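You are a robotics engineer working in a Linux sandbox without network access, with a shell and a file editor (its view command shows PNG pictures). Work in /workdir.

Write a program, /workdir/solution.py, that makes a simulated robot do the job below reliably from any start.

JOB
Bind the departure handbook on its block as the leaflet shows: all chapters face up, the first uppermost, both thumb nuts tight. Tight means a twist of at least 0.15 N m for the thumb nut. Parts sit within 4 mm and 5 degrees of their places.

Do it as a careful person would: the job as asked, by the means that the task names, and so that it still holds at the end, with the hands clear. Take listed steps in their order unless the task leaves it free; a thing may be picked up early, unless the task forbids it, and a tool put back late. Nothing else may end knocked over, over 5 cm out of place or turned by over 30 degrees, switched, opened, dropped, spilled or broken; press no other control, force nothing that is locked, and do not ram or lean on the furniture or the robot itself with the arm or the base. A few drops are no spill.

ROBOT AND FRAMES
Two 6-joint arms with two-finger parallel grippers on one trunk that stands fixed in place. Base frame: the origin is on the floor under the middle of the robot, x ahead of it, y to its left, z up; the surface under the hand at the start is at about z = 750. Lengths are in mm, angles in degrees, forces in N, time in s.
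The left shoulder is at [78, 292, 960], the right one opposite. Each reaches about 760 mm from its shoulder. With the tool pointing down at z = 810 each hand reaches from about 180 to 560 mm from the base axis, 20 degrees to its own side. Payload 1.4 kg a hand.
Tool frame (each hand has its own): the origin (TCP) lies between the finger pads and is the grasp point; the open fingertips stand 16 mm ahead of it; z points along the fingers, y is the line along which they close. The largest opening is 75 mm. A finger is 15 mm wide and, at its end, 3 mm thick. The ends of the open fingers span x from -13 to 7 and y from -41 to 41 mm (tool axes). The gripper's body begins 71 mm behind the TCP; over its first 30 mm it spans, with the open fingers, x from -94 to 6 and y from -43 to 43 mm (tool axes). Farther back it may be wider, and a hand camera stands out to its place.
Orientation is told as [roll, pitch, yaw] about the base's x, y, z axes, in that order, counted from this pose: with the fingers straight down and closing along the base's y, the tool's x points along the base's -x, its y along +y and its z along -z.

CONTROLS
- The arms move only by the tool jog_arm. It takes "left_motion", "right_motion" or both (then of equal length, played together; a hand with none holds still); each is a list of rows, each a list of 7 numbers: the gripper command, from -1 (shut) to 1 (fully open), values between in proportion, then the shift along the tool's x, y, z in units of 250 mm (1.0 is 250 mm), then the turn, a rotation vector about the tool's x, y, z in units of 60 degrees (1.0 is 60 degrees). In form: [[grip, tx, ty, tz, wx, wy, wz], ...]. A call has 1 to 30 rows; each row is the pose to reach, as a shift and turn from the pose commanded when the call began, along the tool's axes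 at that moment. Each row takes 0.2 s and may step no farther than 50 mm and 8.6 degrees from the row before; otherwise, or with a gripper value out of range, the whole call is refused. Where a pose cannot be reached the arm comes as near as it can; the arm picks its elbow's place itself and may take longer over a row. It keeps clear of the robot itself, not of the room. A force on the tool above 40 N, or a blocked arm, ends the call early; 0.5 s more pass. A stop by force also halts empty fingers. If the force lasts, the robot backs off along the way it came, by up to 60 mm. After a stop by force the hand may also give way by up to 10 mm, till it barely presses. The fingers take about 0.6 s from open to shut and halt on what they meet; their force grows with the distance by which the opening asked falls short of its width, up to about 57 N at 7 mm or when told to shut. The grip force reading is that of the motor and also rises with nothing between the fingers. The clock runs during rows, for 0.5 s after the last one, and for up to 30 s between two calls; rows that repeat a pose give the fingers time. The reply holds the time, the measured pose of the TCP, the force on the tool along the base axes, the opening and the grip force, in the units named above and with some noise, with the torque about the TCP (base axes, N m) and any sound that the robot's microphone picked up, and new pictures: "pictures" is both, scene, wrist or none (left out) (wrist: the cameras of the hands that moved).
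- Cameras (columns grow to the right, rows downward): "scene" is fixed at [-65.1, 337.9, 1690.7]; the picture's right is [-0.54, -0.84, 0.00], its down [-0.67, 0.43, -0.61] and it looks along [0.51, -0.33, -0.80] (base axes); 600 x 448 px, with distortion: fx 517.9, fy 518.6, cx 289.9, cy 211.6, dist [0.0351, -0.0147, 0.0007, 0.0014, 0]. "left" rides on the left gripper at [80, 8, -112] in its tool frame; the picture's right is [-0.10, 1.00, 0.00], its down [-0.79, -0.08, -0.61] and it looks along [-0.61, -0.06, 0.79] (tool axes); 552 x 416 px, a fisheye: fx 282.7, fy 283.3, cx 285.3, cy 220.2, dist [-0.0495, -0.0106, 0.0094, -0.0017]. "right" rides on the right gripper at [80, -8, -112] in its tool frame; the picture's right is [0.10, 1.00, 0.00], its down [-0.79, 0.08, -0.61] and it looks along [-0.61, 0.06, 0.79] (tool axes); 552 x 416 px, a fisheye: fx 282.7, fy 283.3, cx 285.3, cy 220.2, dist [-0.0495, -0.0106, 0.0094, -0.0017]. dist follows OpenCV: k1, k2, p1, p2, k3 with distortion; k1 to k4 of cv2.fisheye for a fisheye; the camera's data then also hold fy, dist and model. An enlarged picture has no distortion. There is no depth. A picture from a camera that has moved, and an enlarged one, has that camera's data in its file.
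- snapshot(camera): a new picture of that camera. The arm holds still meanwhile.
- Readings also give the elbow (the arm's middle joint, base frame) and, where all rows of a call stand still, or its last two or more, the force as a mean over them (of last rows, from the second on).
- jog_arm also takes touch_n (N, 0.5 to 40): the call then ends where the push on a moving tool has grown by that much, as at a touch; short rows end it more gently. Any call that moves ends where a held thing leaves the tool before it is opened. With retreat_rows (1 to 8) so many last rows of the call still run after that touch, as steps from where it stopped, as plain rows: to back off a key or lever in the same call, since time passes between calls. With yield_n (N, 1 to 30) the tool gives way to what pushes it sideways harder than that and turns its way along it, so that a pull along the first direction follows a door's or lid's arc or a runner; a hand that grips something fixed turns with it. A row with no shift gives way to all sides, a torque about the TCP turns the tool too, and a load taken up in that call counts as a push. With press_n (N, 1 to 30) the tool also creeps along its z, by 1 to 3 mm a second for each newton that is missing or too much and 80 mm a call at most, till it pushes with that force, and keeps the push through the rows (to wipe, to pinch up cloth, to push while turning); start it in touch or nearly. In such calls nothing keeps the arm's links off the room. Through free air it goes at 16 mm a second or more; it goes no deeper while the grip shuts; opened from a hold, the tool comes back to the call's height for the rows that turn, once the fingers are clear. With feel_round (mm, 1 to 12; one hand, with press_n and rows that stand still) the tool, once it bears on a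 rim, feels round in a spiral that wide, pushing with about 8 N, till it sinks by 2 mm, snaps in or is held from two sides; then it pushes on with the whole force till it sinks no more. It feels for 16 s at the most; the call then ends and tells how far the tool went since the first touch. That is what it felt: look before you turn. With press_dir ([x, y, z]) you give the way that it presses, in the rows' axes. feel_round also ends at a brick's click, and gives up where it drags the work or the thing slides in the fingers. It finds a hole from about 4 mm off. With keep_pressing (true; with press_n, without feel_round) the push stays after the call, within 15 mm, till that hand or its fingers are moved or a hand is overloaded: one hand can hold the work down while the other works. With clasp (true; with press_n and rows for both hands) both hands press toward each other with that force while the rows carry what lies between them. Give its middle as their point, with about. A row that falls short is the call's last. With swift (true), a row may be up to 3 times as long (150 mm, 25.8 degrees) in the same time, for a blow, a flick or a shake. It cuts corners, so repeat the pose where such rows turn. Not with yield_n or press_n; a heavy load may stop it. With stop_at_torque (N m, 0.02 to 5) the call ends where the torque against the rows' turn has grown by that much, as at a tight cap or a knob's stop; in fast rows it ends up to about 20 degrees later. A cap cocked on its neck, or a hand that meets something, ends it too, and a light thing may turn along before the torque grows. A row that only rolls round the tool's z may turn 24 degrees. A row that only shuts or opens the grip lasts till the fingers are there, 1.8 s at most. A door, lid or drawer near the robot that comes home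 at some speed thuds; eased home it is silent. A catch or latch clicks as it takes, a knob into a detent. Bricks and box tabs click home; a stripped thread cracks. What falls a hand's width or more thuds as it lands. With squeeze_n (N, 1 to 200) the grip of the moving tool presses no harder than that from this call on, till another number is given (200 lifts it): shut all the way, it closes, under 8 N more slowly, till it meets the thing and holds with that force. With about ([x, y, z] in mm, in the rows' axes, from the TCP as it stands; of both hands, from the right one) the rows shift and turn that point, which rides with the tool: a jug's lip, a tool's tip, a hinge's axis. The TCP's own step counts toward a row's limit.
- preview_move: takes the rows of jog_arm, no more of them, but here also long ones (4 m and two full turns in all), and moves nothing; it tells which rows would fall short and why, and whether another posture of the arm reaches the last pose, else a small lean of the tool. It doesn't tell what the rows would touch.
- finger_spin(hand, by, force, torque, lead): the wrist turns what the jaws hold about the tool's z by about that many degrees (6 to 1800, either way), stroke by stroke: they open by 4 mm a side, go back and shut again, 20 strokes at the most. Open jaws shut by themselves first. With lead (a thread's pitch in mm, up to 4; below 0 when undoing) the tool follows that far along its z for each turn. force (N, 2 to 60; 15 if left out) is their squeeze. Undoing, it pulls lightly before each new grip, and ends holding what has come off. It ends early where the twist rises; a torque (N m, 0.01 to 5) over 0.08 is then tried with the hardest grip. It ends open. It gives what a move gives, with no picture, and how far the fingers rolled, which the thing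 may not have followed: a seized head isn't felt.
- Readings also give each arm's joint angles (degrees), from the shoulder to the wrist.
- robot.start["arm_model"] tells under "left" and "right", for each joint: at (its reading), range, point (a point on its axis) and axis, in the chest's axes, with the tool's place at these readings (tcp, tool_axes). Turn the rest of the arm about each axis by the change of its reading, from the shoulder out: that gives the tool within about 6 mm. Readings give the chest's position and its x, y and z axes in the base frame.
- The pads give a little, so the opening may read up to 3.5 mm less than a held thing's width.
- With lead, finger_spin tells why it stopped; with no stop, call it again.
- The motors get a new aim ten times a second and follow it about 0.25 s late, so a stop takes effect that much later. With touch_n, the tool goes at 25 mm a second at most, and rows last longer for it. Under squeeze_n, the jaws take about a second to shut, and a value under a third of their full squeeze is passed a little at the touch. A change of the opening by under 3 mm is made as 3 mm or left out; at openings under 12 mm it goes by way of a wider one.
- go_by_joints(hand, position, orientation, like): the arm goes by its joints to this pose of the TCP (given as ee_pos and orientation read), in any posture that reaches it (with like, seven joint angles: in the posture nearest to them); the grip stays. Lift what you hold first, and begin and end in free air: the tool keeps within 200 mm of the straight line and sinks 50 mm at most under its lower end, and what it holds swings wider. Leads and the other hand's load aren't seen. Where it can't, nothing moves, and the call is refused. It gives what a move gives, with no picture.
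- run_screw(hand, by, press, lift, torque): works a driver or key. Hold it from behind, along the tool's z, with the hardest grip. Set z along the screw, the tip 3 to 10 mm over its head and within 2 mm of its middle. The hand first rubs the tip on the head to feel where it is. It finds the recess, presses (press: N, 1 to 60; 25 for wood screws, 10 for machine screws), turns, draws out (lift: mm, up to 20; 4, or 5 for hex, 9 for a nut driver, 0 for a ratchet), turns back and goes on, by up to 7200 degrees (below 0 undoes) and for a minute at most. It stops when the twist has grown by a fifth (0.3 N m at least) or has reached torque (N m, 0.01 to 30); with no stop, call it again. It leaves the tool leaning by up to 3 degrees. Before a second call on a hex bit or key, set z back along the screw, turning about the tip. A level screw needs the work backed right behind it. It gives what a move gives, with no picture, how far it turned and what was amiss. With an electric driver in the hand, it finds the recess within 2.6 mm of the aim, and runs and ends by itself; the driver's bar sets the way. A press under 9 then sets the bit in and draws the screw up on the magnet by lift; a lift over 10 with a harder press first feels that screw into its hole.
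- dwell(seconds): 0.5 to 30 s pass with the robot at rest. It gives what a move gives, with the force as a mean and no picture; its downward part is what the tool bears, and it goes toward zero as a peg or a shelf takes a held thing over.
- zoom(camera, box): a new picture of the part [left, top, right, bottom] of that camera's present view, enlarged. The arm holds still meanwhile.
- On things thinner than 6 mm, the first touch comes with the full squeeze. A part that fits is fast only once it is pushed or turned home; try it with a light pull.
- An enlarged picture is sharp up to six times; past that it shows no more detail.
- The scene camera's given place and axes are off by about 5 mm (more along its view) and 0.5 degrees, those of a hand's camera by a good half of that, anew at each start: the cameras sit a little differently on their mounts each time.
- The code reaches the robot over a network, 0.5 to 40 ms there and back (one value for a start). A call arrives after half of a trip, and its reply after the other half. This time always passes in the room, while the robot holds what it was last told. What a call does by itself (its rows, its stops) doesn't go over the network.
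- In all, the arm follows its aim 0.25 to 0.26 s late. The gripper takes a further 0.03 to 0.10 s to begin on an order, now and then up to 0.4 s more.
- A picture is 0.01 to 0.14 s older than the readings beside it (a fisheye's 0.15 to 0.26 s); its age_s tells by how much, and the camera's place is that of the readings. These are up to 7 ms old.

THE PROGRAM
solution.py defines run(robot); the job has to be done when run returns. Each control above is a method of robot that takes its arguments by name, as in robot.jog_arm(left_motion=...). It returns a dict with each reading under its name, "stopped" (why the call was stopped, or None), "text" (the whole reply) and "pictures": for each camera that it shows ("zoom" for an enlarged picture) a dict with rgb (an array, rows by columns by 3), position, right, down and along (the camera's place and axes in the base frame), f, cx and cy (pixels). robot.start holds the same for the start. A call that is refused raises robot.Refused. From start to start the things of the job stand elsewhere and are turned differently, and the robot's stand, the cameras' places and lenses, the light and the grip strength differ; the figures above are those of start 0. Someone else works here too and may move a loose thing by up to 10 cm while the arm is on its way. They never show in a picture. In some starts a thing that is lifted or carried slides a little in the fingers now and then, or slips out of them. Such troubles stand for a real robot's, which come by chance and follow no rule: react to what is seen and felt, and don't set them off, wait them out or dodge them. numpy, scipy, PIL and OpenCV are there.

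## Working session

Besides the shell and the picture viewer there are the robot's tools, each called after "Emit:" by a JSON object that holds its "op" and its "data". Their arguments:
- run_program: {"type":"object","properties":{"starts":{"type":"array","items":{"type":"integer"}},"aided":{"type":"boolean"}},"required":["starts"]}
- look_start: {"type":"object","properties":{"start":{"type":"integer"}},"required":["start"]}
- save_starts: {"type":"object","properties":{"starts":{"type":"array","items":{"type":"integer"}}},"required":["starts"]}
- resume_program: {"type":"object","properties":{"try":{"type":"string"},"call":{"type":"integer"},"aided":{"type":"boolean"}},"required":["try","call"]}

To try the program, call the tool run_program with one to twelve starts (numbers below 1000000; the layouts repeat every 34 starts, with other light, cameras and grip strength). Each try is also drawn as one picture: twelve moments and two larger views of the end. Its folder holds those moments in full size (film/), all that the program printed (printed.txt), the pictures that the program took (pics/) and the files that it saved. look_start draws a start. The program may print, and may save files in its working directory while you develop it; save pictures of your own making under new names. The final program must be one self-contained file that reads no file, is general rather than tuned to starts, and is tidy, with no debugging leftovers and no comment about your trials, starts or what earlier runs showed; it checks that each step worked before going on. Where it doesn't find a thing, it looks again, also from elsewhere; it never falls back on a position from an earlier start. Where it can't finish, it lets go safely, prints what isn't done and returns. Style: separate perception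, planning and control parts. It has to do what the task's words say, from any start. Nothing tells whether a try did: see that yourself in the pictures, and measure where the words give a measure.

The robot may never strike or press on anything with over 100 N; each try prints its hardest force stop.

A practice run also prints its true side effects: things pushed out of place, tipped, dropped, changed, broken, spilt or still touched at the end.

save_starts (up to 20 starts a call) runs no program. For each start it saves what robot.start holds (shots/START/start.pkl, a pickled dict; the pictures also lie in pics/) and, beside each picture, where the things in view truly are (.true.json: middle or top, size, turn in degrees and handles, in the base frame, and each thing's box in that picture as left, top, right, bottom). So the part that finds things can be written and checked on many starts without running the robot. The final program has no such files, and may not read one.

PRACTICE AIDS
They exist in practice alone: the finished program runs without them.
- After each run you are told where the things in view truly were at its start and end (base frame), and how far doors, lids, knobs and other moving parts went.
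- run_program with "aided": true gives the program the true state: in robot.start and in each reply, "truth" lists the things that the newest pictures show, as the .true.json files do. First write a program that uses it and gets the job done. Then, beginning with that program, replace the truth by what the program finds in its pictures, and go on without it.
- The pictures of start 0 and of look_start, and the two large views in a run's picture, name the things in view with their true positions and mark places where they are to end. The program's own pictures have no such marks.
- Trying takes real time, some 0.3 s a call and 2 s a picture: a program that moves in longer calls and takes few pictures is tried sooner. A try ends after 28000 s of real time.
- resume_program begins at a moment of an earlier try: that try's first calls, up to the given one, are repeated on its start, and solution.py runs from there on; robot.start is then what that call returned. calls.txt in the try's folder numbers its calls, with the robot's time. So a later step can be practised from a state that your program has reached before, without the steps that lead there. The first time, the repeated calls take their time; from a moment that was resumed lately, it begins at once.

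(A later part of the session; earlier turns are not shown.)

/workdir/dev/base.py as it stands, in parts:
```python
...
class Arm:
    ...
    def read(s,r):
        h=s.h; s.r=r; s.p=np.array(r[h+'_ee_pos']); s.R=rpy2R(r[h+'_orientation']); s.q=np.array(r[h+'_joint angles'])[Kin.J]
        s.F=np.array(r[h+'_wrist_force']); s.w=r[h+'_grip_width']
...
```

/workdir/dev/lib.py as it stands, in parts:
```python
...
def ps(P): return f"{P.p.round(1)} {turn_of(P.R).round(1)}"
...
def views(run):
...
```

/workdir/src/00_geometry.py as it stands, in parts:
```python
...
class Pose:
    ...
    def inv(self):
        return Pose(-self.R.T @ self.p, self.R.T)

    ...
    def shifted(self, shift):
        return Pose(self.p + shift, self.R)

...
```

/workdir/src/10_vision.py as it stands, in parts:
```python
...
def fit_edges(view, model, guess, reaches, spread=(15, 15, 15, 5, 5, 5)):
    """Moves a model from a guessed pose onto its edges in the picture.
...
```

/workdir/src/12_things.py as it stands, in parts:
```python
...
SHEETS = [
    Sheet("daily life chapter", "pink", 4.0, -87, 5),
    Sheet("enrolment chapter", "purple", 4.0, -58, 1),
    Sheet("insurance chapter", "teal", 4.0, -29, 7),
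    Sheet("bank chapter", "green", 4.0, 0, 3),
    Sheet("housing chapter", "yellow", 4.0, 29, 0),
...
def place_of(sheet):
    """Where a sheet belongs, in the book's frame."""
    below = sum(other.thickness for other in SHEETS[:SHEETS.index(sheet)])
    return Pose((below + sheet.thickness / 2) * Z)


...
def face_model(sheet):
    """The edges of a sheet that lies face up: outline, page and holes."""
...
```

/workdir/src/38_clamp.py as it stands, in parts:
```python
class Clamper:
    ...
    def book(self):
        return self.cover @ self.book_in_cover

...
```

```bash
cd /workdir && cat src/34_stack.py src/40_job.py
```

```text
class Guide:
    """Steers a held thing by the other hand's camera, to which the readings are tied by a bias."""

    def __init__(self, arm):
        self.arm, self.grasp = arm, Pose()
        self.shift, self.rotation = np.zeros(3), np.zeros(3)

    def tool_for(self, thing):
        tool = thing @ self.grasp
        return Pose(tool.p + self.shift, self.arm.slant @ turn(*self.rotation) @ tool.R)

    def expected(self):
        reading = self.arm.reading
        return Pose(reading.p - self.shift, turn(*-self.rotation) @ reading.R) @ self.grasp.inv

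    def saw(self, thing):
        """Learns from where the thing is seen; a big surprise means that it slid in the fingers."""
        surprise = thing.inv @ self.expected()
        if np.hypot(*surprise.p[:2]) > 25 or abs(surprise.yaw) > 8:
            self.grasp = Pose(surprise.p * (1, 1, 0), turn(0, 0, surprise.yaw)) @ self.grasp
        self.shift, self.rotation = (thing @ self.grasp).way_to(self.arm.reading)


def locate(eye, lookouts, find, name):
    """Looks for a thing that stands level, from one place after another."""
    eye.arm.opening = Arm.WIDEST
    for target, height, pitch in lookouts:
        eye.arm.move(plan_view(eye, target, height * Z, turn(0, -pitch, 0) @ TOOL_DOWN))
        tag("locate") #DBG
        pose, support = find(eye.look() if eye.calibrated else eye.calibrate())
        dbg(name, ps(pose), support) #DBG
        if support > 0.55:
            return eye.arm.level(pose)
    raise Trouble(f"the {name} is not found")


class Stacker:
    """Threads the sheets onto the posts: the right hand carries, the left hand's camera guides."""

    BOOK_LOOKOUTS = [((x, y, 800), 300, 5) for x, y in ((300, 270), (330, 120), (380, 340), (240, 190))]
    SORTER_LOOKOUTS = [((x, y, 900), 220, 10) for x, y in ((270, -250), (300, -130), (300, -400))]
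    AIMS = np.array([[0, -0.6, 0], [0, -1.3, 0], [0.7, -0.4, 0], [-0.7, -0.4, 0], [0, 0.3, 0]])

    def __init__(self, watcher, eye):
        self.watcher, self.eye, self.arm = watcher, eye, eye.arm
        self.guide = Guide(self.arm)
        self.book = self.sorter = self.top = None

    def survey(self):
        for arm in (self.watcher.arm, self.arm):
            if arm.pose.p[2] < 990:
                arm.move(Pose([*arm.pose.p[:2], 1000], turn(0, -10, 0) @ TOOL_DOWN))
        self.find_sorter(SHEETS)
        self.watch_book()

    def find_sorter(self, standing):
        self.sorter = locate(self.eye, self.SORTER_LOOKOUTS,
                             lambda view: find_sorter(view, standing, (460, -250)), "sorter")

    def watch_book(self):
        """Finds the book and brings the left hand's camera over its posts."""
        eye, arm = self.watcher, self.watcher.arm
        book = locate(eye, self.BOOK_LOOKOUTS, lambda view: find_book(view, self.top, (460, 170)), "book")
        arm.move(plan_station(eye, book))
        arm.relax()
        tag("station") #DBG
        book, support = find_book(eye.look(), self.top, book.p, (40, 40))
        dbg("book", ps(book), support) #DBG
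        if support < 0.5:
            raise Trouble("the book is not where it was seen")
        self.book = arm.level(book)

    def sees_posts(self):
        if not self.book:
            return False
        tag("posts") #DBG
        book, score = find_posts(self.watcher.close_up(self.book @ TIPS, 16), self.book)
        note(book=book) #DBG
        dbg("posts", ps(self.book.inv @ book), score) #DBG
        if score > 0.7:
            self.book = book
        return score > 0.7

    def see_standing(self, sheet, spread):
        """Measures the sorter anew, and where the sheet stands in it."""
        view, others = self.eye.look(), SHEETS[SHEETS.index(sheet) + 1:]
        sorter, support = fit_edges(view, sorter_model([sheet, *others]), self.sorter, (16, 10, 6, 3), spread)
        own, own_support = fit_edges(view, sorter_model([sheet], others), sorter, (24, 12, 6, 3),
                                     (0.1, 4, 1, 0.3, 0.3, 1))
        note(S=sorter, k=SHEETS.index(sheet)) #DBG
        dbg("sorter", ps(sorter), support, ps(sorter.inv @ own), own_support) #DBG
        if min(support, own_support) < 0.45:
            self.sorter = None
            raise Trouble(f"the {sheet.name} is not seen in its slot")
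        return sorter, own @ slot_pose(sheet)

    def take_sheet(self, sheet):
        arm, others = self.arm, SHEETS[SHEETS.index(sheet) + 1:]
        if not self.sorter:
            self.find_sorter([sheet, *others])
        grasp = self.guide.grasp = plan_sheet_grasp(arm, sheet, self.book, self.sorter, others)
        arm.opening = 20
        arm.move(plan_slot_view(self.eye, self.sorter, sheet), step=35, swing=7)
        tag("rlook") #DBG
        self.sorter = arm.level(self.see_standing(sheet, (8, 8, 5, 1, 1.5, 2))[0])
        above = (self.sorter @ slot_pose(sheet) @ grasp).shifted(52 * Z)
        arm.move(above)
        arm.settle(above, tries=2)
        tag("rpre") #DBG
        hold = self.see_standing(sheet, (3, 4, 3, 0.5, 0.7, 1))[1] @ grasp
        arm.move(hold, step=12)
        arm.trim(hold, np.zeros(3), (3, 1.5, 3, 1, 1.5, 1), 3)
        arm.set_opening(0)
        dbg("shut", arm.width, arm.force) #DBG
        if not 1.5 < arm.width < 5:
            arm.set_opening(20)
            raise Trouble(f"the fingers missed the {sheet.name}")
        arm.load = (SHEET_WEIGHT, grasp.inv.p)
        arm.move(hold.shifted(180 * Z), step=16)

    def see_held(self, sheet):
        """The middle between the held sheet's holes, on its lower face, relative to the tips."""
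        seen, support = find_face(self.watcher.look(), sheet, self.guide.expected())
        note(S=seen, k=SHEETS.index(sheet), book=self.book, q=self.arm.q, grasp=self.guide.grasp) #DBG
        if support < 0.6:
            raise Trouble(f"the {sheet.name} is not seen in the hand")
        self.guide.saw(seen)
        holes = (self.book.inv @ seen @ Pose([0, 62, -sheet.thickness / 2])).shifted(-TIPS.mean(0))
        dbg(TAG[0], self.arm.reply["time_s"], ps(holes), support, "bias", self.guide.shift.round(1), self.guide.rotation.round(1)) #DBG
        return holes

    def tool_over_posts(self, sheet, height, shift=(0, 0, 0)):
        return self.guide.tool_for(sheet_over_posts(self.book, sheet, height).shifted(shift))

    def carry_to_posts(self, sheet):
        stages = ((150, -130), (85, -45), (38, -24))
        self.arm.move(*(self.tool_over_posts(sheet, height, y * Y) for height, y in stages), step=15, swing=4)
        tag("hover") #DBG
        self.see_held(sheet)
        if not self.sees_posts():
            raise Trouble("the posts are not where they were seen")

    def thread(self, sheet):
        """Aligns the holes over the tips and dips the sheet by the wrist, till it sinks onto them."""
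        arm, point = self.arm, self.guide.grasp.inv @ HOLES.mean(0)
        rate = arm.jacobian(point)[:3, WRIST]
        slope, wrist = rate / rate[2] * (1, 1, 0), np.eye(6)[WRIST] / rate[2]
        aims = itertools.cycle(self.AIMS)
        aim = next(aims)
        arm.move(self.tool_over_posts(sheet, 18), self.tool_over_posts(sheet, 6, aim + 7.5 * slope), step=6, swing=2)
        for attempt in range(24):
            tag("align") #DBG
            holes = self.see_held(sheet)
            landing = holes @ (HOLES * X) - HOLES * X - (holes.p[2] + 1.5) * slope - aim
            miss = np.linalg.norm(landing[:, :2], axis=1).max()
            dbg('   miss', landing[:, :2].ravel().round(1)) #DBG
            goal = self.tool_over_posts(sheet, 5, aim + 6.5 * slope)
            if miss > 10:
                arm.move(goal.shifted(3 * Z), step=5, swing=2)
            elif not 1.5 < holes.p[2] < 10 or miss > 1.0 + 0.03 * attempt:
                arm.trim(goal, point, (0.45, 0.45, 2, 2, 1.2, 0.5), 1)
            else:
                arm.follow(np.linspace(arm.q, arm.q - (holes.p[2] + 10) * wrist, 7)[1:], learn=False)
                tag("down") #DBG
                holes = self.see_held(sheet)
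                if holes.p[2] < -3:
                    return holes.p[2]
                arm.nudge((5 - holes.p[2]) * wrist)
                aim = next(aims)
        raise Trouble(f"the {sheet.name} does not go onto the posts")

    def release(self):
        arm = self.arm
        arm.set_opening(16)
        arm.move(*way_out(arm.pose, self.book), step=8, swing=3)
        arm.move(plan_rise(arm), step=35)

    def put_on(self, sheet):
        if not self.arm.holding:
            self.take_sheet(sheet)
        self.carry_to_posts(sheet)
        height = min(release_height(sheet), self.thread(sheet) - 1)
        self.arm.move(self.tool_over_posts(sheet, height), step=4, learn=False)
        self.release()

    def lies_in_place(self, sheet):
        tag("check") #DBG
        seen, support = find_face(self.watcher.look(), sheet, self.book @ place_of(sheet))
        note(S=seen, k=SHEETS.index(sheet)) #DBG
        dbg("lies", ps((self.book @ place_of(sheet)).inv @ seen), support) #DBG
        if support > 0.55 and self.sees_posts() and seen.sits_at(self.book @ place_of(sheet)):
            self.top = sheet
        return self.top is sheet

    def recover(self):
        """Lifts the right hand clear and makes sure of the book's place."""
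        if not self.arm.holding:
            self.arm.set_opening(20)
        self.arm.move(plan_rise(self.arm), step=12)
        self.watcher.look()
        if self.book and not self.sees_posts():
            self.watch_book()

    def finish(self):
        """Parks the right hand; a sheet that it still holds is laid on the book first."""
        if self.arm.holding:
            self.arm.move(self.tool_over_posts(FRONT, 30, -20 * Y), self.tool_over_posts(FRONT, -8, -20 * Y), step=8)
            self.release()
        self.arm.opening = Arm.WIDEST
        self.arm.move(plan_rise(self.arm), plan_rest(self.arm), step=35, swing=7)


# ======================================================================================
# The job
# ======================================================================================

TRIES = 5
Step = collections.namedtuple("Step", "name worker act check", defaults=[None])


def plan_job(stacker, clamper):
    def hand_over():
        stacker.finish()
        clamper.cover = stacker.book @ place_of(FRONT)

    steps = [Step("find the sorter and the book", stacker, stacker.survey, stacker.sees_posts)]
    steps += [Step(f"put on the {sheet.name}", stacker, partial(stacker.put_on, sheet),
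                   partial(stacker.lies_in_place, sheet)) for sheet in SHEETS]
    steps += [Step("take the right hand away", stacker, hand_over),
              Step("put on the clamping strip", clamper, clamper.put_on_strip, clamper.strip_lies_in_place)]
    steps += [Step(f"screw on the {name} thumb nut", clamper, partial(clamper.put_on_nut, post),
                   partial(clamper.nut_sits_tight, post)) for post, name in enumerate(("near", "far"))]
    return steps + [Step("try both thumb nuts again", clamper, clamper.retighten)]


def carry_out(step):
    """Tries a step till its check passes. Returns whether it did."""
    dbg("=====", step.name, step.worker.arm.reply["time_s"], round(time.time() - T0)) #DBG
    for attempt in range(TRIES):
        try:
            if attempt:
                step.worker.recover()
                if step.check and step.check():
                    return True
            step.act()
            if not step.check or step.check():
                return True
            raise Trouble("the result does not look right")
        except Trouble as trouble:
            print(f"Could not {step.name} at try {attempt + 1}: {trouble}")
            dbg("TROUBLE", trouble) #DBG
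    return False


def run(robot):
    left, right = (Camera(robot, Arm(robot, hand)) for hand in ("left", "right"))
    stacker, clamper = Stacker(left, right), Clamper(left)
    steps = plan_job(stacker, clamper)
    steps = HOOK(robot, stacker, clamper, steps) #DBG
    undone = list(itertools.dropwhile(carry_out, steps))
    for worker in (stacker, clamper):
        try:
            worker.finish()
        except Trouble as trouble:
            print(f"Could not park the {worker.arm.hand} hand: {trouble}")
    print("Not done: " + "; ".join(step.name for step in undone) if undone else "The handbook is bound.")
```

```bash
cd /workdir && cat src/38_clamp.py; cat build.sh; cat dev/dbg.py dev/quick.py dev/resume.py dev/ed.py dev/sum.sh
```

```text
class Clamper:
    """Puts on the clamping strip and the thumb nuts, with one hand and by that hand's camera."""

    # Where to look for loose parts, from the book's middle, and where to aim, from a post.
    LOOKOUTS = [(-50, 200), (40, 230), (-150, 200), (-50, 340), (-130, 40), (40, 60), (-90, -140)]
    AIMS = np.array([[0, 0, 0], [0, 0, 0], [0, 1.3, 0], [0, -1.3, 0], [1.3, 0, 0], [-1.3, 0, 0],
                     [1.7, 1.7, 0], [-1.7, -1.7, 0], [1.7, -1.7, 0], [-1.7, 1.7, 0]])
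    SEATED, TIGHT = 0.12, 0.22    # N m; the second leaves a margin over the 0.15 asked for
    LIGHT_GRIP = 16.0             # N

    def __init__(self, eye):
        self.eye, self.arm = eye, eye.arm
        self.cover = self.board = self.overview = None
        self.book_in_cover = place_of(FRONT).inv
        self.begun, self.tight = set(), set()
        self.frictions = [0.09]    # N m that the wrist reads when it turns freely

    @property
    def book(self):
        return self.cover @ self.book_in_cover

    def travel(self, goal):
        pace = dict(step=16, swing=4) if self.arm.holding else dict(step=35, swing=7)
        self.arm.move(*plan_travel(self.arm, goal), **pace)

    def see_cover(self, held=None):
        """Measures where the book is. A held part's box, in the tool's frame, hides some of it."""
        boxes = [(self.book @ STRIP_SEAT, -STRIP_HALF, STRIP_HALF)]
        if held:
            boxes.append((self.arm.pose @ held[0], *held[1:]))
        cover, support = find_front(self.eye.look().behind(boxes), self.cover)
        note(S=cover) #DBG
        dbg(TAG[0], "cover", ps(cover), support) #DBG
        if support < 0.55:
            raise Trouble("the front cover is not seen")
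        self.cover = cover

    def arrive(self, goal, held=None):
        """Goes to a pose over the book and takes the tool's true tilt from the cover."""
        over_book = self.book.inv @ goal.p
        self.travel(goal)
        tag("arrive") #DBG
        self.see_cover(held)
        self.cover = self.arm.level(self.cover)
        if np.linalg.norm(self.book @ over_book - goal.p) > 7:
            self.travel(Pose(self.book @ over_book, goal.R))
        self.see_cover(held)

    def search(self, find, name):
        """Looks over the table from one place after another, till find(view) gives a pose."""
        self.arm.opening = NUT_OPENING
        for x, y in self.LOOKOUTS:
            self.travel(self.arm.pose_at(plan_view(self.eye, self.book @ (x, y, -55), 300 * Z, TOOL_DOWN)))
            tag("round") #DBG
            view = self.overview = self.eye.look()
            board, support = find_board(view.behind(book_boxes(self.book)), self.book @ (0, 230, 0))
            dbg("board", ps(board), support) #DBG
            if support > 0.55:
                self.board = board
            found = find(view)
            if found:
                return found
        raise Trouble(f"no {name} is found")

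    def grip(self, tool, widths, name, squeeze=200):
        arm = self.arm
        arm.move(leaning(arm, tool), step=8)
        arm.trim(tool, NUT_IN_HAND, (1.5, 1.5, 1.5, 0.7, 0.7, 1.5), 3)
        arm.set_opening(0, squeeze_n=squeeze)
        dbg("shut", arm.width, ps(tool.inv @ arm.pose)) #DBG
        if not widths[0] < arm.width < widths[1]:
            self.let_go()
            raise Trouble(f"the fingers missed the {name}")

    def let_go(self, opening=NUT_OPENING):
        self.arm.set_opening(opening)
        self.arm.move(leaning(self.arm, self.arm.pose.shifted(35 * Z)), step=10)

    def lower_onto(self, seat, measure, box, holes, press):
        """Lowers a held part onto the posts, pressing with some newtons.

        measure() gives the pose of its lower face in the hand, and seat is that face's pose on the
        tips, in the book's frame. Its box and holes are given in that face's frame.
        """
        arm = self.arm
        for aim in self.AIMS:
            held = measure()
            rate = arm.jacobian(held.p)[:3, SHOULDER]
            slope, shoulder = rate / rate[2], np.eye(6)[SHOULDER]
            for attempt in range(8):
                tag("align") #DBG
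                goal = (self.book @ seat).shifted(aim + 3.5 * slope) @ held.inv
                if np.linalg.norm(goal.p - arm.pose.p) > 7:
                    arm.move(leaning(arm, goal.shifted(2 * slope)), step=8)
                else:
                    arm.trim(goal, held.p, (0.4, 0.4, 1.6, 1.2, 1.2, 0.5 if len(holes) > 1 else 4), 2)
                self.see_cover((held, *box))
                off = arm.pose @ held @ holes - self.book @ seat @ holes
                miss = np.linalg.norm(off - off[:, 2:] * slope - aim, axis=1).max()
                dbg("  off", off.ravel(), "miss", miss) #DBG
                if 0.8 < off[:, 2].min() < 8 and miss < 0.7 + 0.05 * attempt:
                    break
            dip = -(off[:, 2].mean() + 9) / rate[2] + arm.lead_for(arm.q, -press * Z, held.p)[SHOULDER]
            arm.follow(np.linspace(arm.q, arm.q + dip * shoulder, 8)[1:], learn=False)
            tag("down") #DBG
            self.see_cover((held, *box))
            height = (arm.pose @ held.p - self.book @ seat.p)[2]
            dbg("DOWN", aim, arm.pose @ held.p - self.book @ seat.p, arm.force) #DBG
            if height < -3.5:
                return
            arm.nudge((4 - height) / rate[2] * shoulder)
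        raise Trouble("it does not go onto the post")

    def recover(self):
        if not self.arm.holding:
            self.arm.set_opening(NUT_OPENING)
        self.travel(self.arm.pose.shifted(max(1.0, TRAVEL_LEVEL - self.arm.pose.p[2]) * Z))

    def finish(self):
        """Parks the hand; a part that it still holds is laid on the front cover first."""
        if self.arm.holding:
            self.travel(pointing_down(self.cover @ (0, 0, 21), 0))
            self.let_go()
        self.arm.opening = Arm.WIDEST
        self.arm.move(plan_rise(self.arm), plan_rest(self.arm), step=35, swing=7)

    # ---- the clamping strip ----

    def find_loose_strip(self, view):
        if self.board:
            strip, support = find_strip_on_rails(view, self.board)
            dbg("strip", ps(strip), support) #DBG
            if support > 0.6:
                return strip
        return None

    def take_strip(self):
        strip = self.search(self.find_loose_strip, "clamping strip")
        self.travel((strip @ STRIP_GRASP).shifted(35 * Z))
        tag("strip") #DBG
        strip, support = find_strip(self.eye.look(), strip)
        note(S=strip) #DBG
        dbg("strip", ps(strip), support) #DBG
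        if support < 0.6:
            raise Trouble("the clamping strip is not where it was seen")
        self.arm.move((strip @ STRIP_GRASP).shifted(18 * Z), step=10)
        self.grip(strip @ STRIP_GRASP, (14, 20), "clamping strip")

    def see_held_strip(self):
        """The pose of the held strip's lower face in the tool's frame."""
        arm = self.arm
        strip, _ = find_strip(self.eye.last, arm.pose @ STRIP_GRASP.inv)
        view = self.eye.close_up(strip @ (HOLES * X), 24)
        strip, support = fit_edges(view, strip_model, strip, (16, 10, 6, 3), (3, 2, 3, 0.5, 1.5, 2))
        note(S=strip) #DBG
        dbg("held", ps(arm.pose.inv @ strip @ STRIP_GRASP), support) #DBG
        if support < 0.6:
            raise Trouble("the clamping strip is not seen in the hand")
        return arm.pose.inv @ strip @ Pose(-STRIP_HALF * Z)

    def put_on_strip(self):
        if not self.arm.holding:
            self.take_strip()
        box = np.array([-STRIP_HALF - 1, STRIP_HALF + 1])
        held, seat = (STRIP_GRASP.inv, *box), Pose(TIPS.mean(0))
        self.arrive((self.book @ seat @ STRIP_GRASP).shifted((0, 62, 16)), held)
        book, score = find_posts(self.eye.close_up(self.book @ TIPS, 24), self.book, by_span=False)
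        note(book=book) #DBG
        dbg("posts", ps(self.cover.inv @ book), score, turn_of(self.arm.slant)) #DBG
        if score < 0.7:
            raise Trouble("the posts are not seen")
        self.book_in_cover = self.cover.inv @ book
        self.arm.move((self.book @ seat @ STRIP_GRASP).shifted(12 * Z), step=12)
        self.see_cover(held)
        self.lower_onto(seat, self.see_held_strip, box + STRIP_HALF * Z, HOLES * X, 0.5)
        self.let_go(34)

    def strip_lies_in_place(self):
        self.arrive((self.book @ STRIP_SEAT @ STRIP_GRASP).shifted(45 * Z))
        strip, support = find_strip(self.eye.last, self.book @ STRIP_SEAT)
        note(S=strip) #DBG
        dbg("strip lies", ps((self.book @ STRIP_SEAT).inv @ strip), support) #DBG
        return support > 0.5 and strip.sits_at(self.book @ STRIP_SEAT)

    # ---- the thumb nuts ----

    def find_loose_nut(self, view):
        """A nut on the table or the board or, seen from right over the book, on its cover."""
        table = Pose([*(view.pose.p[:2] + (50, 0)), TABLE + 11])
        planes = [(book_boxes(self.book), table, (170, 200), 0.55)]
        if np.hypot(*(view.pose.p - self.cover.p)[:2]) < 150:
            planes.append((book_boxes(self.book)[-1:], self.cover @ Pose(11 * Z), (105, 74), 0.75))
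        for boxes, plane, extent, enough in planes:
            for spot in spot_nuts(view.behind(boxes), plane, extent):
                nut, support = find_nut(self.eye.close_up(spot.p, 40), spot, 4.0)
                note(S=nut) #DBG
                dbg("nut", nut.p, tilt_of(nut), support) #DBG
                if support > enough:
                    return nut
        return None

    def take_nut(self, nut):
        """Picks up a nut. Returns its pose in the hand."""
        arm, eye = self.arm, self.eye
        arm.opening = NUT_OPENING
        yaw = plan_nut_heading(arm, nut, book_boxes(self.book) + (board_boxes(self.board) if self.board else []))
        self.travel(around_nut(arm, nut, yaw).shifted(30 * Z))
        tag("nut") #DBG
        fits = [find_nut(eye.close_up(spot.p, 70), spot, 3.0) for spot in spot_nuts(eye.look(), Pose(nut.p), (20, 20))[:1]]
        if not fits or fits[0][1] < 0.4:
            raise Trouble("the thumb nut is not where it was seen")
        nut = fits[0][0]
        tool = around_nut(arm, nut, yaw)
        note(S=nut) #DBG
        dbg("nut", nut.p, tilt_of(nut), fits[0][1], "yaw", yaw, "lean", tilt_of(tool)) #DBG
        arm.move(leaning(arm, tool.shifted(18 * Z)), step=10)
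        self.grip(tool, NUT_WIDTHS, "thumb nut")
        return arm.pose.inv @ nut

    def see_held_nut(self):
        """The pose of the held nut's lower face in the tool's frame."""
        arm = self.arm
        guess = Pose(arm.pose @ NUT_IN_HAND)
        nut, support = find_nut(self.eye.close_up(guess.p, 56), guess, 3.0)
        held = arm.pose.inv @ nut
        note(S=nut) #DBG
        dbg("held", held.p, tilt_of(held), support) #DBG
        if support < 0.4 or tilt_of(held) > 7 or np.linalg.norm(held.p - NUT_IN_HAND) > 5:
            self.set_nut_down(held if support > 0.4 else Pose(NUT_IN_HAND, turn(0, 30, 0)))
            raise Trouble("the thumb nut does not sit square in the fingers")
        return Pose(held @ (-NUT_HEIGHT / 2 * Z), TOOL_DOWN)

    def set_nut_down(self, held):
        """Lets the held nut settle flat on a free spot of the board. Returns its pose there."""
        spots = self.board @ patch((-70, 24), (70, 24), 10) if self.board else self.cover @ [1.5 * Z]
        taken = [self.overview.share(spot + patch((-30, -30), (30, 30), 3, 10), "brass") for spot in spots]
        spot = spots[np.argmin(1000 * np.array(taken) + 0.02 * np.abs(spots[:, 0] - 400))]
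        tool = plan_set_down(self.arm, spot, held)
        tag("setdown") #DBG
        self.travel(tool.shifted(20 * Z))
        self.arm.move(leaning(self.arm, tool), step=6)
        self.let_go()
        return Pose(spot + NUT_HEIGHT / 2 * Z)

    def fetch_nut(self):
        """Takes a nut; one that leans, or that the hand reaches only leaning, is taken twice."""
        nut = self.search(self.find_loose_nut, "loose thumb nut")
        for _ in range(3):
            held = self.take_nut(nut)
            if tilt_of(held) < 10 and tilt_of(self.arm.pose) < 2:
                return
            nut = self.set_nut_down(held)
        raise Trouble("the thumb nut does not come to sit square in the fingers")

    def over_post(self, post, height):
        """The tool's pose at the start of a stroke, with the held nut's middle over a tip."""
        tip = self.book @ TIPS[post]
        return pointing_down(tip + height * Z, wrist_range(self.arm, tip)[1] - 4) @ Pose(-NUT_IN_HAND)

    def nut_height(self, post):
        """How far the nut on a post stands above its seat, or None where there is none."""
        self.arrive(self.over_post(post, 32))
        seat = self.book @ Pose(HOLES[post] + NUT_SEAT * Z)
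        view = self.eye.close_up(seat.p, 60)
        nut, support = best_of(fit_edges(view, nut_model, seat @ Pose(z * Z), (24, 14, 8, 5), (0.7, 0.7, 4, 2, 2, 1))
                               for z in (0, 5, 10))
        note(S=nut) #DBG
        dbg("seated", ps(seat.inv @ nut), support) #DBG
        return (seat.inv @ nut).p[2] if support > 0.5 else None

    def set_nut_on(self, post):
        box, hover = ((-13, -13, -1), (13, 13, NUT_HEIGHT + 1)), self.over_post(post, 23)
        self.arrive(hover, (Pose(NUT_IN_HAND + NUT_HEIGHT / 2 * Z, TOOL_DOWN), *box))
        seat = Pose(TIPS[post], turn(0, 0, heading(hover) - self.book.yaw))
        self.lower_onto(seat, self.see_held_nut, box, np.zeros((1, 3)), 4.0)

    def put_on_nut(self, post):
        if post in self.begun and not self.arm.holding and self.nut_height(post) is not None:
            self.grip_on(post, self.LIGHT_GRIP)
        else:
            if not self.arm.holding:
                self.fetch_nut()
            self.begun.add(post)
            self.set_nut_on(post)
        try:
            self.screw_down(post)
        finally:
            if self.arm.holding:
                self.let_go()
        self.tight.add(post)

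    def grip_on(self, post, squeeze):
        self.grip(self.over_post(post, -2.5), NUT_WIDTHS, "thumb nut", squeeze)

    def screw_down(self, post):
        """Runs the gripped nut down stroke by stroke, and tightens it once it resists."""
        arm, turned = self.arm, 0.0
        arm.play([arm.aim], squeeze_n=self.LIGHT_GRIP)
        while turned < 11 * 360:
            stroke = plan_stroke(arm, self.book @ TIPS[post] + 8 * Z, 2 if turned < 180 else 10)
            try:
                arm.swing(stroke[1:], learn=False, stop_at_torque=self.SEATED)
                resists = False
            except Resisted:
                resists = True
            turned += max(stroke[0][5] - arm.q[5], 45)
            dbg("stroke", round(turned), resists, arm.width, arm.pose.p - self.book @ TIPS[post], tilt_of(arm.pose), arm.moment, round(time.time() - T0), [(t["centre"], t["yaw"], t["tilt"]) for t in truth(arm.reply, "nut") if t["centre"][2] > 800]) #DBG
            if turned > QUICK: return #DBG
            arm.set_opening(NUT_OPENING)
            arm.swing(plan_back_stroke(arm, stroke))
            self.frictions.append(-arm.moment[2])
            tag("stroke") #DBG
            self.see_cover()
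            if resists and self.tighten(post):
                return
            self.grip_on(post, self.LIGHT_GRIP)
        raise Trouble("the thumb nut does not get tight")

    def tighten(self, post):
        """Twists a seated nut on bit by bit with the hardest grip. Returns whether it got tight."""
        arm, twists = self.arm, [0.0]
        self.grip_on(post, 200)
        try:
            for q in plan_stroke(arm, arm.pose @ (NUT_IN_HAND * X), 10)[1:7]:
                arm.move(q, learn=False)
                arm.wait()
                twists.append(arm.moment[2] - np.mean(self.frictions))
                dbg("tighten", twists[-1], np.mean(self.frictions), arm.q[5], arm.width, (arm.aim - arm.aim_for(arm.q)).round(1), [(t["centre"], t["yaw"]) for t in truth(arm.reply, "nut") if t["centre"][2] > 800]) #DBG
                if twists[-1] > self.TIGHT + 0.05 or min(twists[-2:]) > self.TIGHT:
                    return True
                if twists[-1] < self.SEATED / 3:
                    break
            return False
        finally:
            self.let_go()

    def retighten(self):
        """Tightening one nut presses the stack together and may ease the other."""
        if QUICK < 2000: return #DBG
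        for post in range(len(TIPS)):
            self.arrive(self.over_post(post, 32))
            if not self.tighten(post):
                self.put_on_nut(post)

    def nut_sits_tight(self, post):
        height = self.nut_height(post) if post in self.tight else None
        if QUICK < 2000: return height is not None #DBG
        return height is not None and height < 3


#!/bin/bash
# build.sh final | build.sh [extra dev files]
cd /workdir
if [ "$1" = final ]; then cat src/*.py | grep -v '#DBG$' > solution.py
else cat src/*.py dev/dbg.py "$@" > solution.py; fi
python3 -m py_compile solution.py && wc -l solution.py
import pickle, time
np.set_printoptions(precision=2, suppress=True, linewidth=220)
_LOG = open('log.txt', 'w')
def dbg(*a, level=1):
    print(' '.join(' '.join(str(round(float(x), 2)) if isinstance(x, (float, np.floating)) else str(x) for x in a).split()).replace('[ ', '['), file=_LOG, flush=True)
def odd_lines(r):
    for l in r['text'].split('\n'):
        if not l.startswith(('time_s', 'left_', 'right_', 'chest', 'left joints allow', 'right joints allow')): dbg('  REPLY', r.get('time_s'), l)
def ps(P): return f"{P.p.round(1)} {turn_of(P.R).round(1)}"
def truth(r, name): return [t for t in r.get('truth', []) if name in t['name']]
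KEPT = []
TAG = ['']
def keep(v): KEPT.append(dict(tag=TAG[0], rgb=np.clip(v.rgb + .5, 0, 255).astype(np.uint8), p=v.pose.p, R=v.pose.R, focal=v.focal, centre=v.centre, model=v.model, dist=v.dist, solids=[s.faces for s in v.solids], notes={}))
def note(**k): KEPT[-1]['notes'].update({a: (b.p, b.R) if isinstance(b, Pose) else b for a, b in k.items()})
PLAYS = []
def dump(): pickle.dump(KEPT, open('views.pkl', 'wb')); pickle.dump(PLAYS, open('plays.pkl', 'wb'))
def tag(t): TAG[0] = t
QUICK = 1e9
T0 = time.time()
def HOOK(robot, stacker, clamper, steps): return steps
_run = run
def run(robot):
    try: PRE(robot); _run(robot)
    finally: dump()
def PRE(robot): pass
QUICK=100
# define N (start), and HOOK; makes robot.start complete in a resume
def PRE(robot):
    s=pickle.load(open(f'/workdir/shots/{N}/start.pkl','rb'))
    st=dict(s);st.update(robot.dwell(seconds=0.5));st['pictures']={}
    for h in ('left','right'):
        p=dict(s['pictures'][h]);T=tool_pose(st,h)@tool_pose(s,h).inv
        p['position']=T@p['position']
        for k in ('right','down','along'):p[k]=T.R@p[k]
        st['pictures'][h]=p
    robot.start=st
def sub(p, a, b, n=1):
    s=open(p).read(); assert a in s, (p, a); open(p,'w').write(s.replace(a,b,n))
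def between(p, a, b, new):
    s=open(p).read(); i=s.index(a); j=s.index(b,i) if b else len(s); open(p,'w').write(s[:i]+new+s[j:])
#!/bin/bash
# sum.sh run-prefix : short digest of each try's log
for d in /workdir/runs/$1*; do echo "## $(basename $d)  real $(grep ===== $d/log.txt | tail -1 | awk '{print $NF}')s  aligns $(grep -c '^align [0-9]' $d/log.txt) dips $(grep -c '^down [0-9]' $d/log.txt) DOWN $(grep -c ^DOWN $d/log.txt) strokes $(grep -c '^stroke [0-9]' $d/log.txt)"
python3 - $d/log.txt <<'PY'
import sys,re
m={}
for l in open(sys.argv[1]):
    w=l.split()
    k='cover' if len(w)>1 and w[1]=='cover' else w[0]
    if ']' not in w[-1] and k in('sorter','book','posts','lies','cover','strip','held','seated','calibrate'):m[k]=min(m.get(k,9),float(w[-1]))
    if 'bias' in w:m['face']=min(m.get('face',9),float(w[w.index('bias')-1]))
    if k=='nut' and 'yaw' in w:m['nut']=min(m.get('nut',9),float(w[w.index('yaw')-1]))
print(' min support',' '.join(f'{k} {v}' for k,v in m.items()))
print(' twists',' '.join(l.split()[1] if l.startswith('tighten') else '|' for l in open(sys.argv[1]) if l.startswith('tighten') or 'thumb nut' in l and '=====' in l))
PY
grep -E "REPLY|TROUBLE" $d/log.txt | grep -v "torque grew" | cut -c1-130 | uniq | head -8; done
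```

```bash
cd /workdir && cat dev/lib.py dev/t13.py dev/show.py; ls runs | tail -20; nproc
```

```text
import glob,json,pickle,time,sys
for _f in sorted(glob.glob('/workdir/src/*.py')): exec(compile(open(_f).read(),_f,'exec'))
np.set_printoptions(precision=2,suppress=True,linewidth=220)
def dbg(*a,level=1): print(*a)
def ps(P): return f"{P.p.round(1)} {turn_of(P.R).round(1)}"
def loadpic(f):
    d=json.load(open(f[:-4]+'.json'));d['rgb']=cv2.imread(f)[:,:,::-1].copy()
    if 'dist' in d:d['dist']=np.array(d['dist'])
    return d
def overlay(view,items,sc=1.5,crop=None):
    im=cv2.resize(np.clip(view.rgb[:,:,::-1],0,255).astype(np.uint8),None,fx=sc,fy=sc,interpolation=cv2.INTER_CUBIC)
    for model,pose in items:
        pts,found,nr,st=match_edges(view,model(pose.inv@view.pose.p),pose,3)
        if not len(pts):continue
        px=view.project(pose@pts)
        for a,b,s in zip(px,found,st):
            ok=s>0.15 and np.linalg.norm(a-b)<1.5
            cv2.circle(im,tuple((((a+.5)*sc-.5)*16).astype(int).tolist()),14,(0,255,0) if ok else (255,0,255),-1,cv2.LINE_AA,4)
    if crop is not None:
        c=((view.project(crop[0])[0]+.5)*sc).astype(np.float32);im=cv2.getRectSubPix(im,crop[1],(float(c[0]),float(c[1])))
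    return im
def sheet(ims,cols,f='out/a.png'):
    H=max(i.shape[0] for i in ims);W=max(i.shape[1] for i in ims);o=[]
    for i in ims:
        c=np.zeros((H,W,3),np.uint8);c[:i.shape[0],:i.shape[1]]=i;o.append(c)
    while len(o)%cols:o.append(np.zeros_like(o[0]))
    cv2.imwrite(f,np.vstack([np.hstack(o[r:r+cols]) for r in range(0,len(o),cols)]))
def hs(rgb):
    r,g,b=np.moveaxis(np.log(rgb+6.0),-1,0);u,v=(r-g)/2**.5,(r+g-2*b)/6**.5
    return np.degrees(np.arctan2(v,u))%360,np.hypot(u,v),(r+g+b)/3
def keep(v): pass
def note(**k): pass
def views(run):
    out=[]
    for d in pickle.load(open(glob.glob(f'/workdir/runs/{run}/views.pkl')[0],'rb')):
        v=View.__new__(View);v.rgb=d['rgb'].astype(np.float32);v.pose=Pose(d['p'],d['R']);v.focal=d['focal'];v.centre=d['centre'];v.model=d['model'];v.dist=d['dist'];v.tag=d['tag'];v.solids=[]
        for f in d['solids']:
            s=Solid.__new__(Solid);s.faces=f;v.solids.append(s)
        v.n={a:Pose(*b) if isinstance(b,tuple) and len(b)==2 and np.shape(b[1])==(3,3) else b for a,b in d['notes'].items()};out.append(v)
    return out
exec(open('/workdir/dev/lib.py').read())
ims=[]
for r in ('029_start61','029_start5'):
    v=[v for v in views(r) if v.tag=='check'][0];ims.append(overlay(v,[(face_model(SHEETS[0]),v.n['S'])],2,(v.n['S'].p,(560,420))))
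v=[v for v in views('029_start54') if v.tag=='rpre'][1];ims.append(overlay(v,[(sorter_model(SHEETS[1:]),v.n['S'])],1))
V=views('029_start35');i=[i for i,v in enumerate(V) if v.tag=='nut'][2];ims+=[overlay(V[i],[],1),overlay(V[i+1],[(nut_model,V[i+1].n['S'])],.75)]
v=[v for v in V[i+2:] if v.model is None][0];ims.append(overlay(v,[(nut_model,v.n['S'])],.75))
sheet(ims,3)
exec(open('/workdir/dev/lib.py').read())
# show.py run cols scale [python slice or tag list]
V=views(sys.argv[1]);sc=float(sys.argv[3])
for i,v in enumerate(V):v.i=i
if len(sys.argv)>4:
    a=sys.argv[4]
    V=eval(f'V[{a}]') if ':' in a else [v for v in V if v.tag in a.split(',') or str(v.i) in a.split(',')]
ims=[]
for v in V:
    im=overlay(v,[],sc);cv2.putText(im,f'{v.i} {v.tag}',(3,14),0,.5,(0,255,255));ims.append(im)
sheet(ims,int(sys.argv[2]))
017_start3
018_start3
019_start3
020_start3
021_start3
022_start3
023_start3
024_start11
024_start16
024_start33
025_start3
026_start33
027_start33
028_start33
029_start35
029_start45
029_start5
029_start54
029_start61
029_start65
2
```

```bash
cd /workdir && cat > dev/t14.py <<'E'
exec(open('/workdir/dev/lib.py').read())
for r in ('029_start61','029_start5','029_start35','029_start45','029_start54','029_start65','026_start33'):
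    V=views(r);book=None;print(r)
    for i,v in enumerate(V):
        if v.tag=='posts':book=v.n['book']
        if v.tag=='check':
            s=SHEETS[v.n['k']];pl=book@place_of(s)
            a,su=fit_edges(v,face_model(s),pl,(8,5,3,3),(4,4,1.5,.5,.5,2))
            # the same test against a wrong sheet / raised place
            b,sb=fit_edges(v,face_model(s),pl.shifted((0,12,0)),(8,5,3,3),(4,4,1.5,.5,.5,2))
            print('  ',s.colour,'old',ps(pl.inv@v.n['S']),'new',ps(pl.inv@a),round(su,2),'| off12',ps(pl.shifted((0,12,0)).inv@b),round(sb,2))
E
python3 dev/t14.py
```

```text
029_start61
   pink old [-2.7  2.3 11.5] [-1.1  4.9 -0.5] new [-2.  -1.7  0.5] [-0.9  0.1 -0.4] 0.85 | off12 [-0.9  0.4 -0.5] [-0.1  0.  -0.2] 0.34Traceback (most recent call last):
  File "/workdir/dev/t14.py", line 5, in <module>
    if v.tag=='posts':book=v.n['book']
                           ~~~^^^^^^^^
KeyError: 'book'
```

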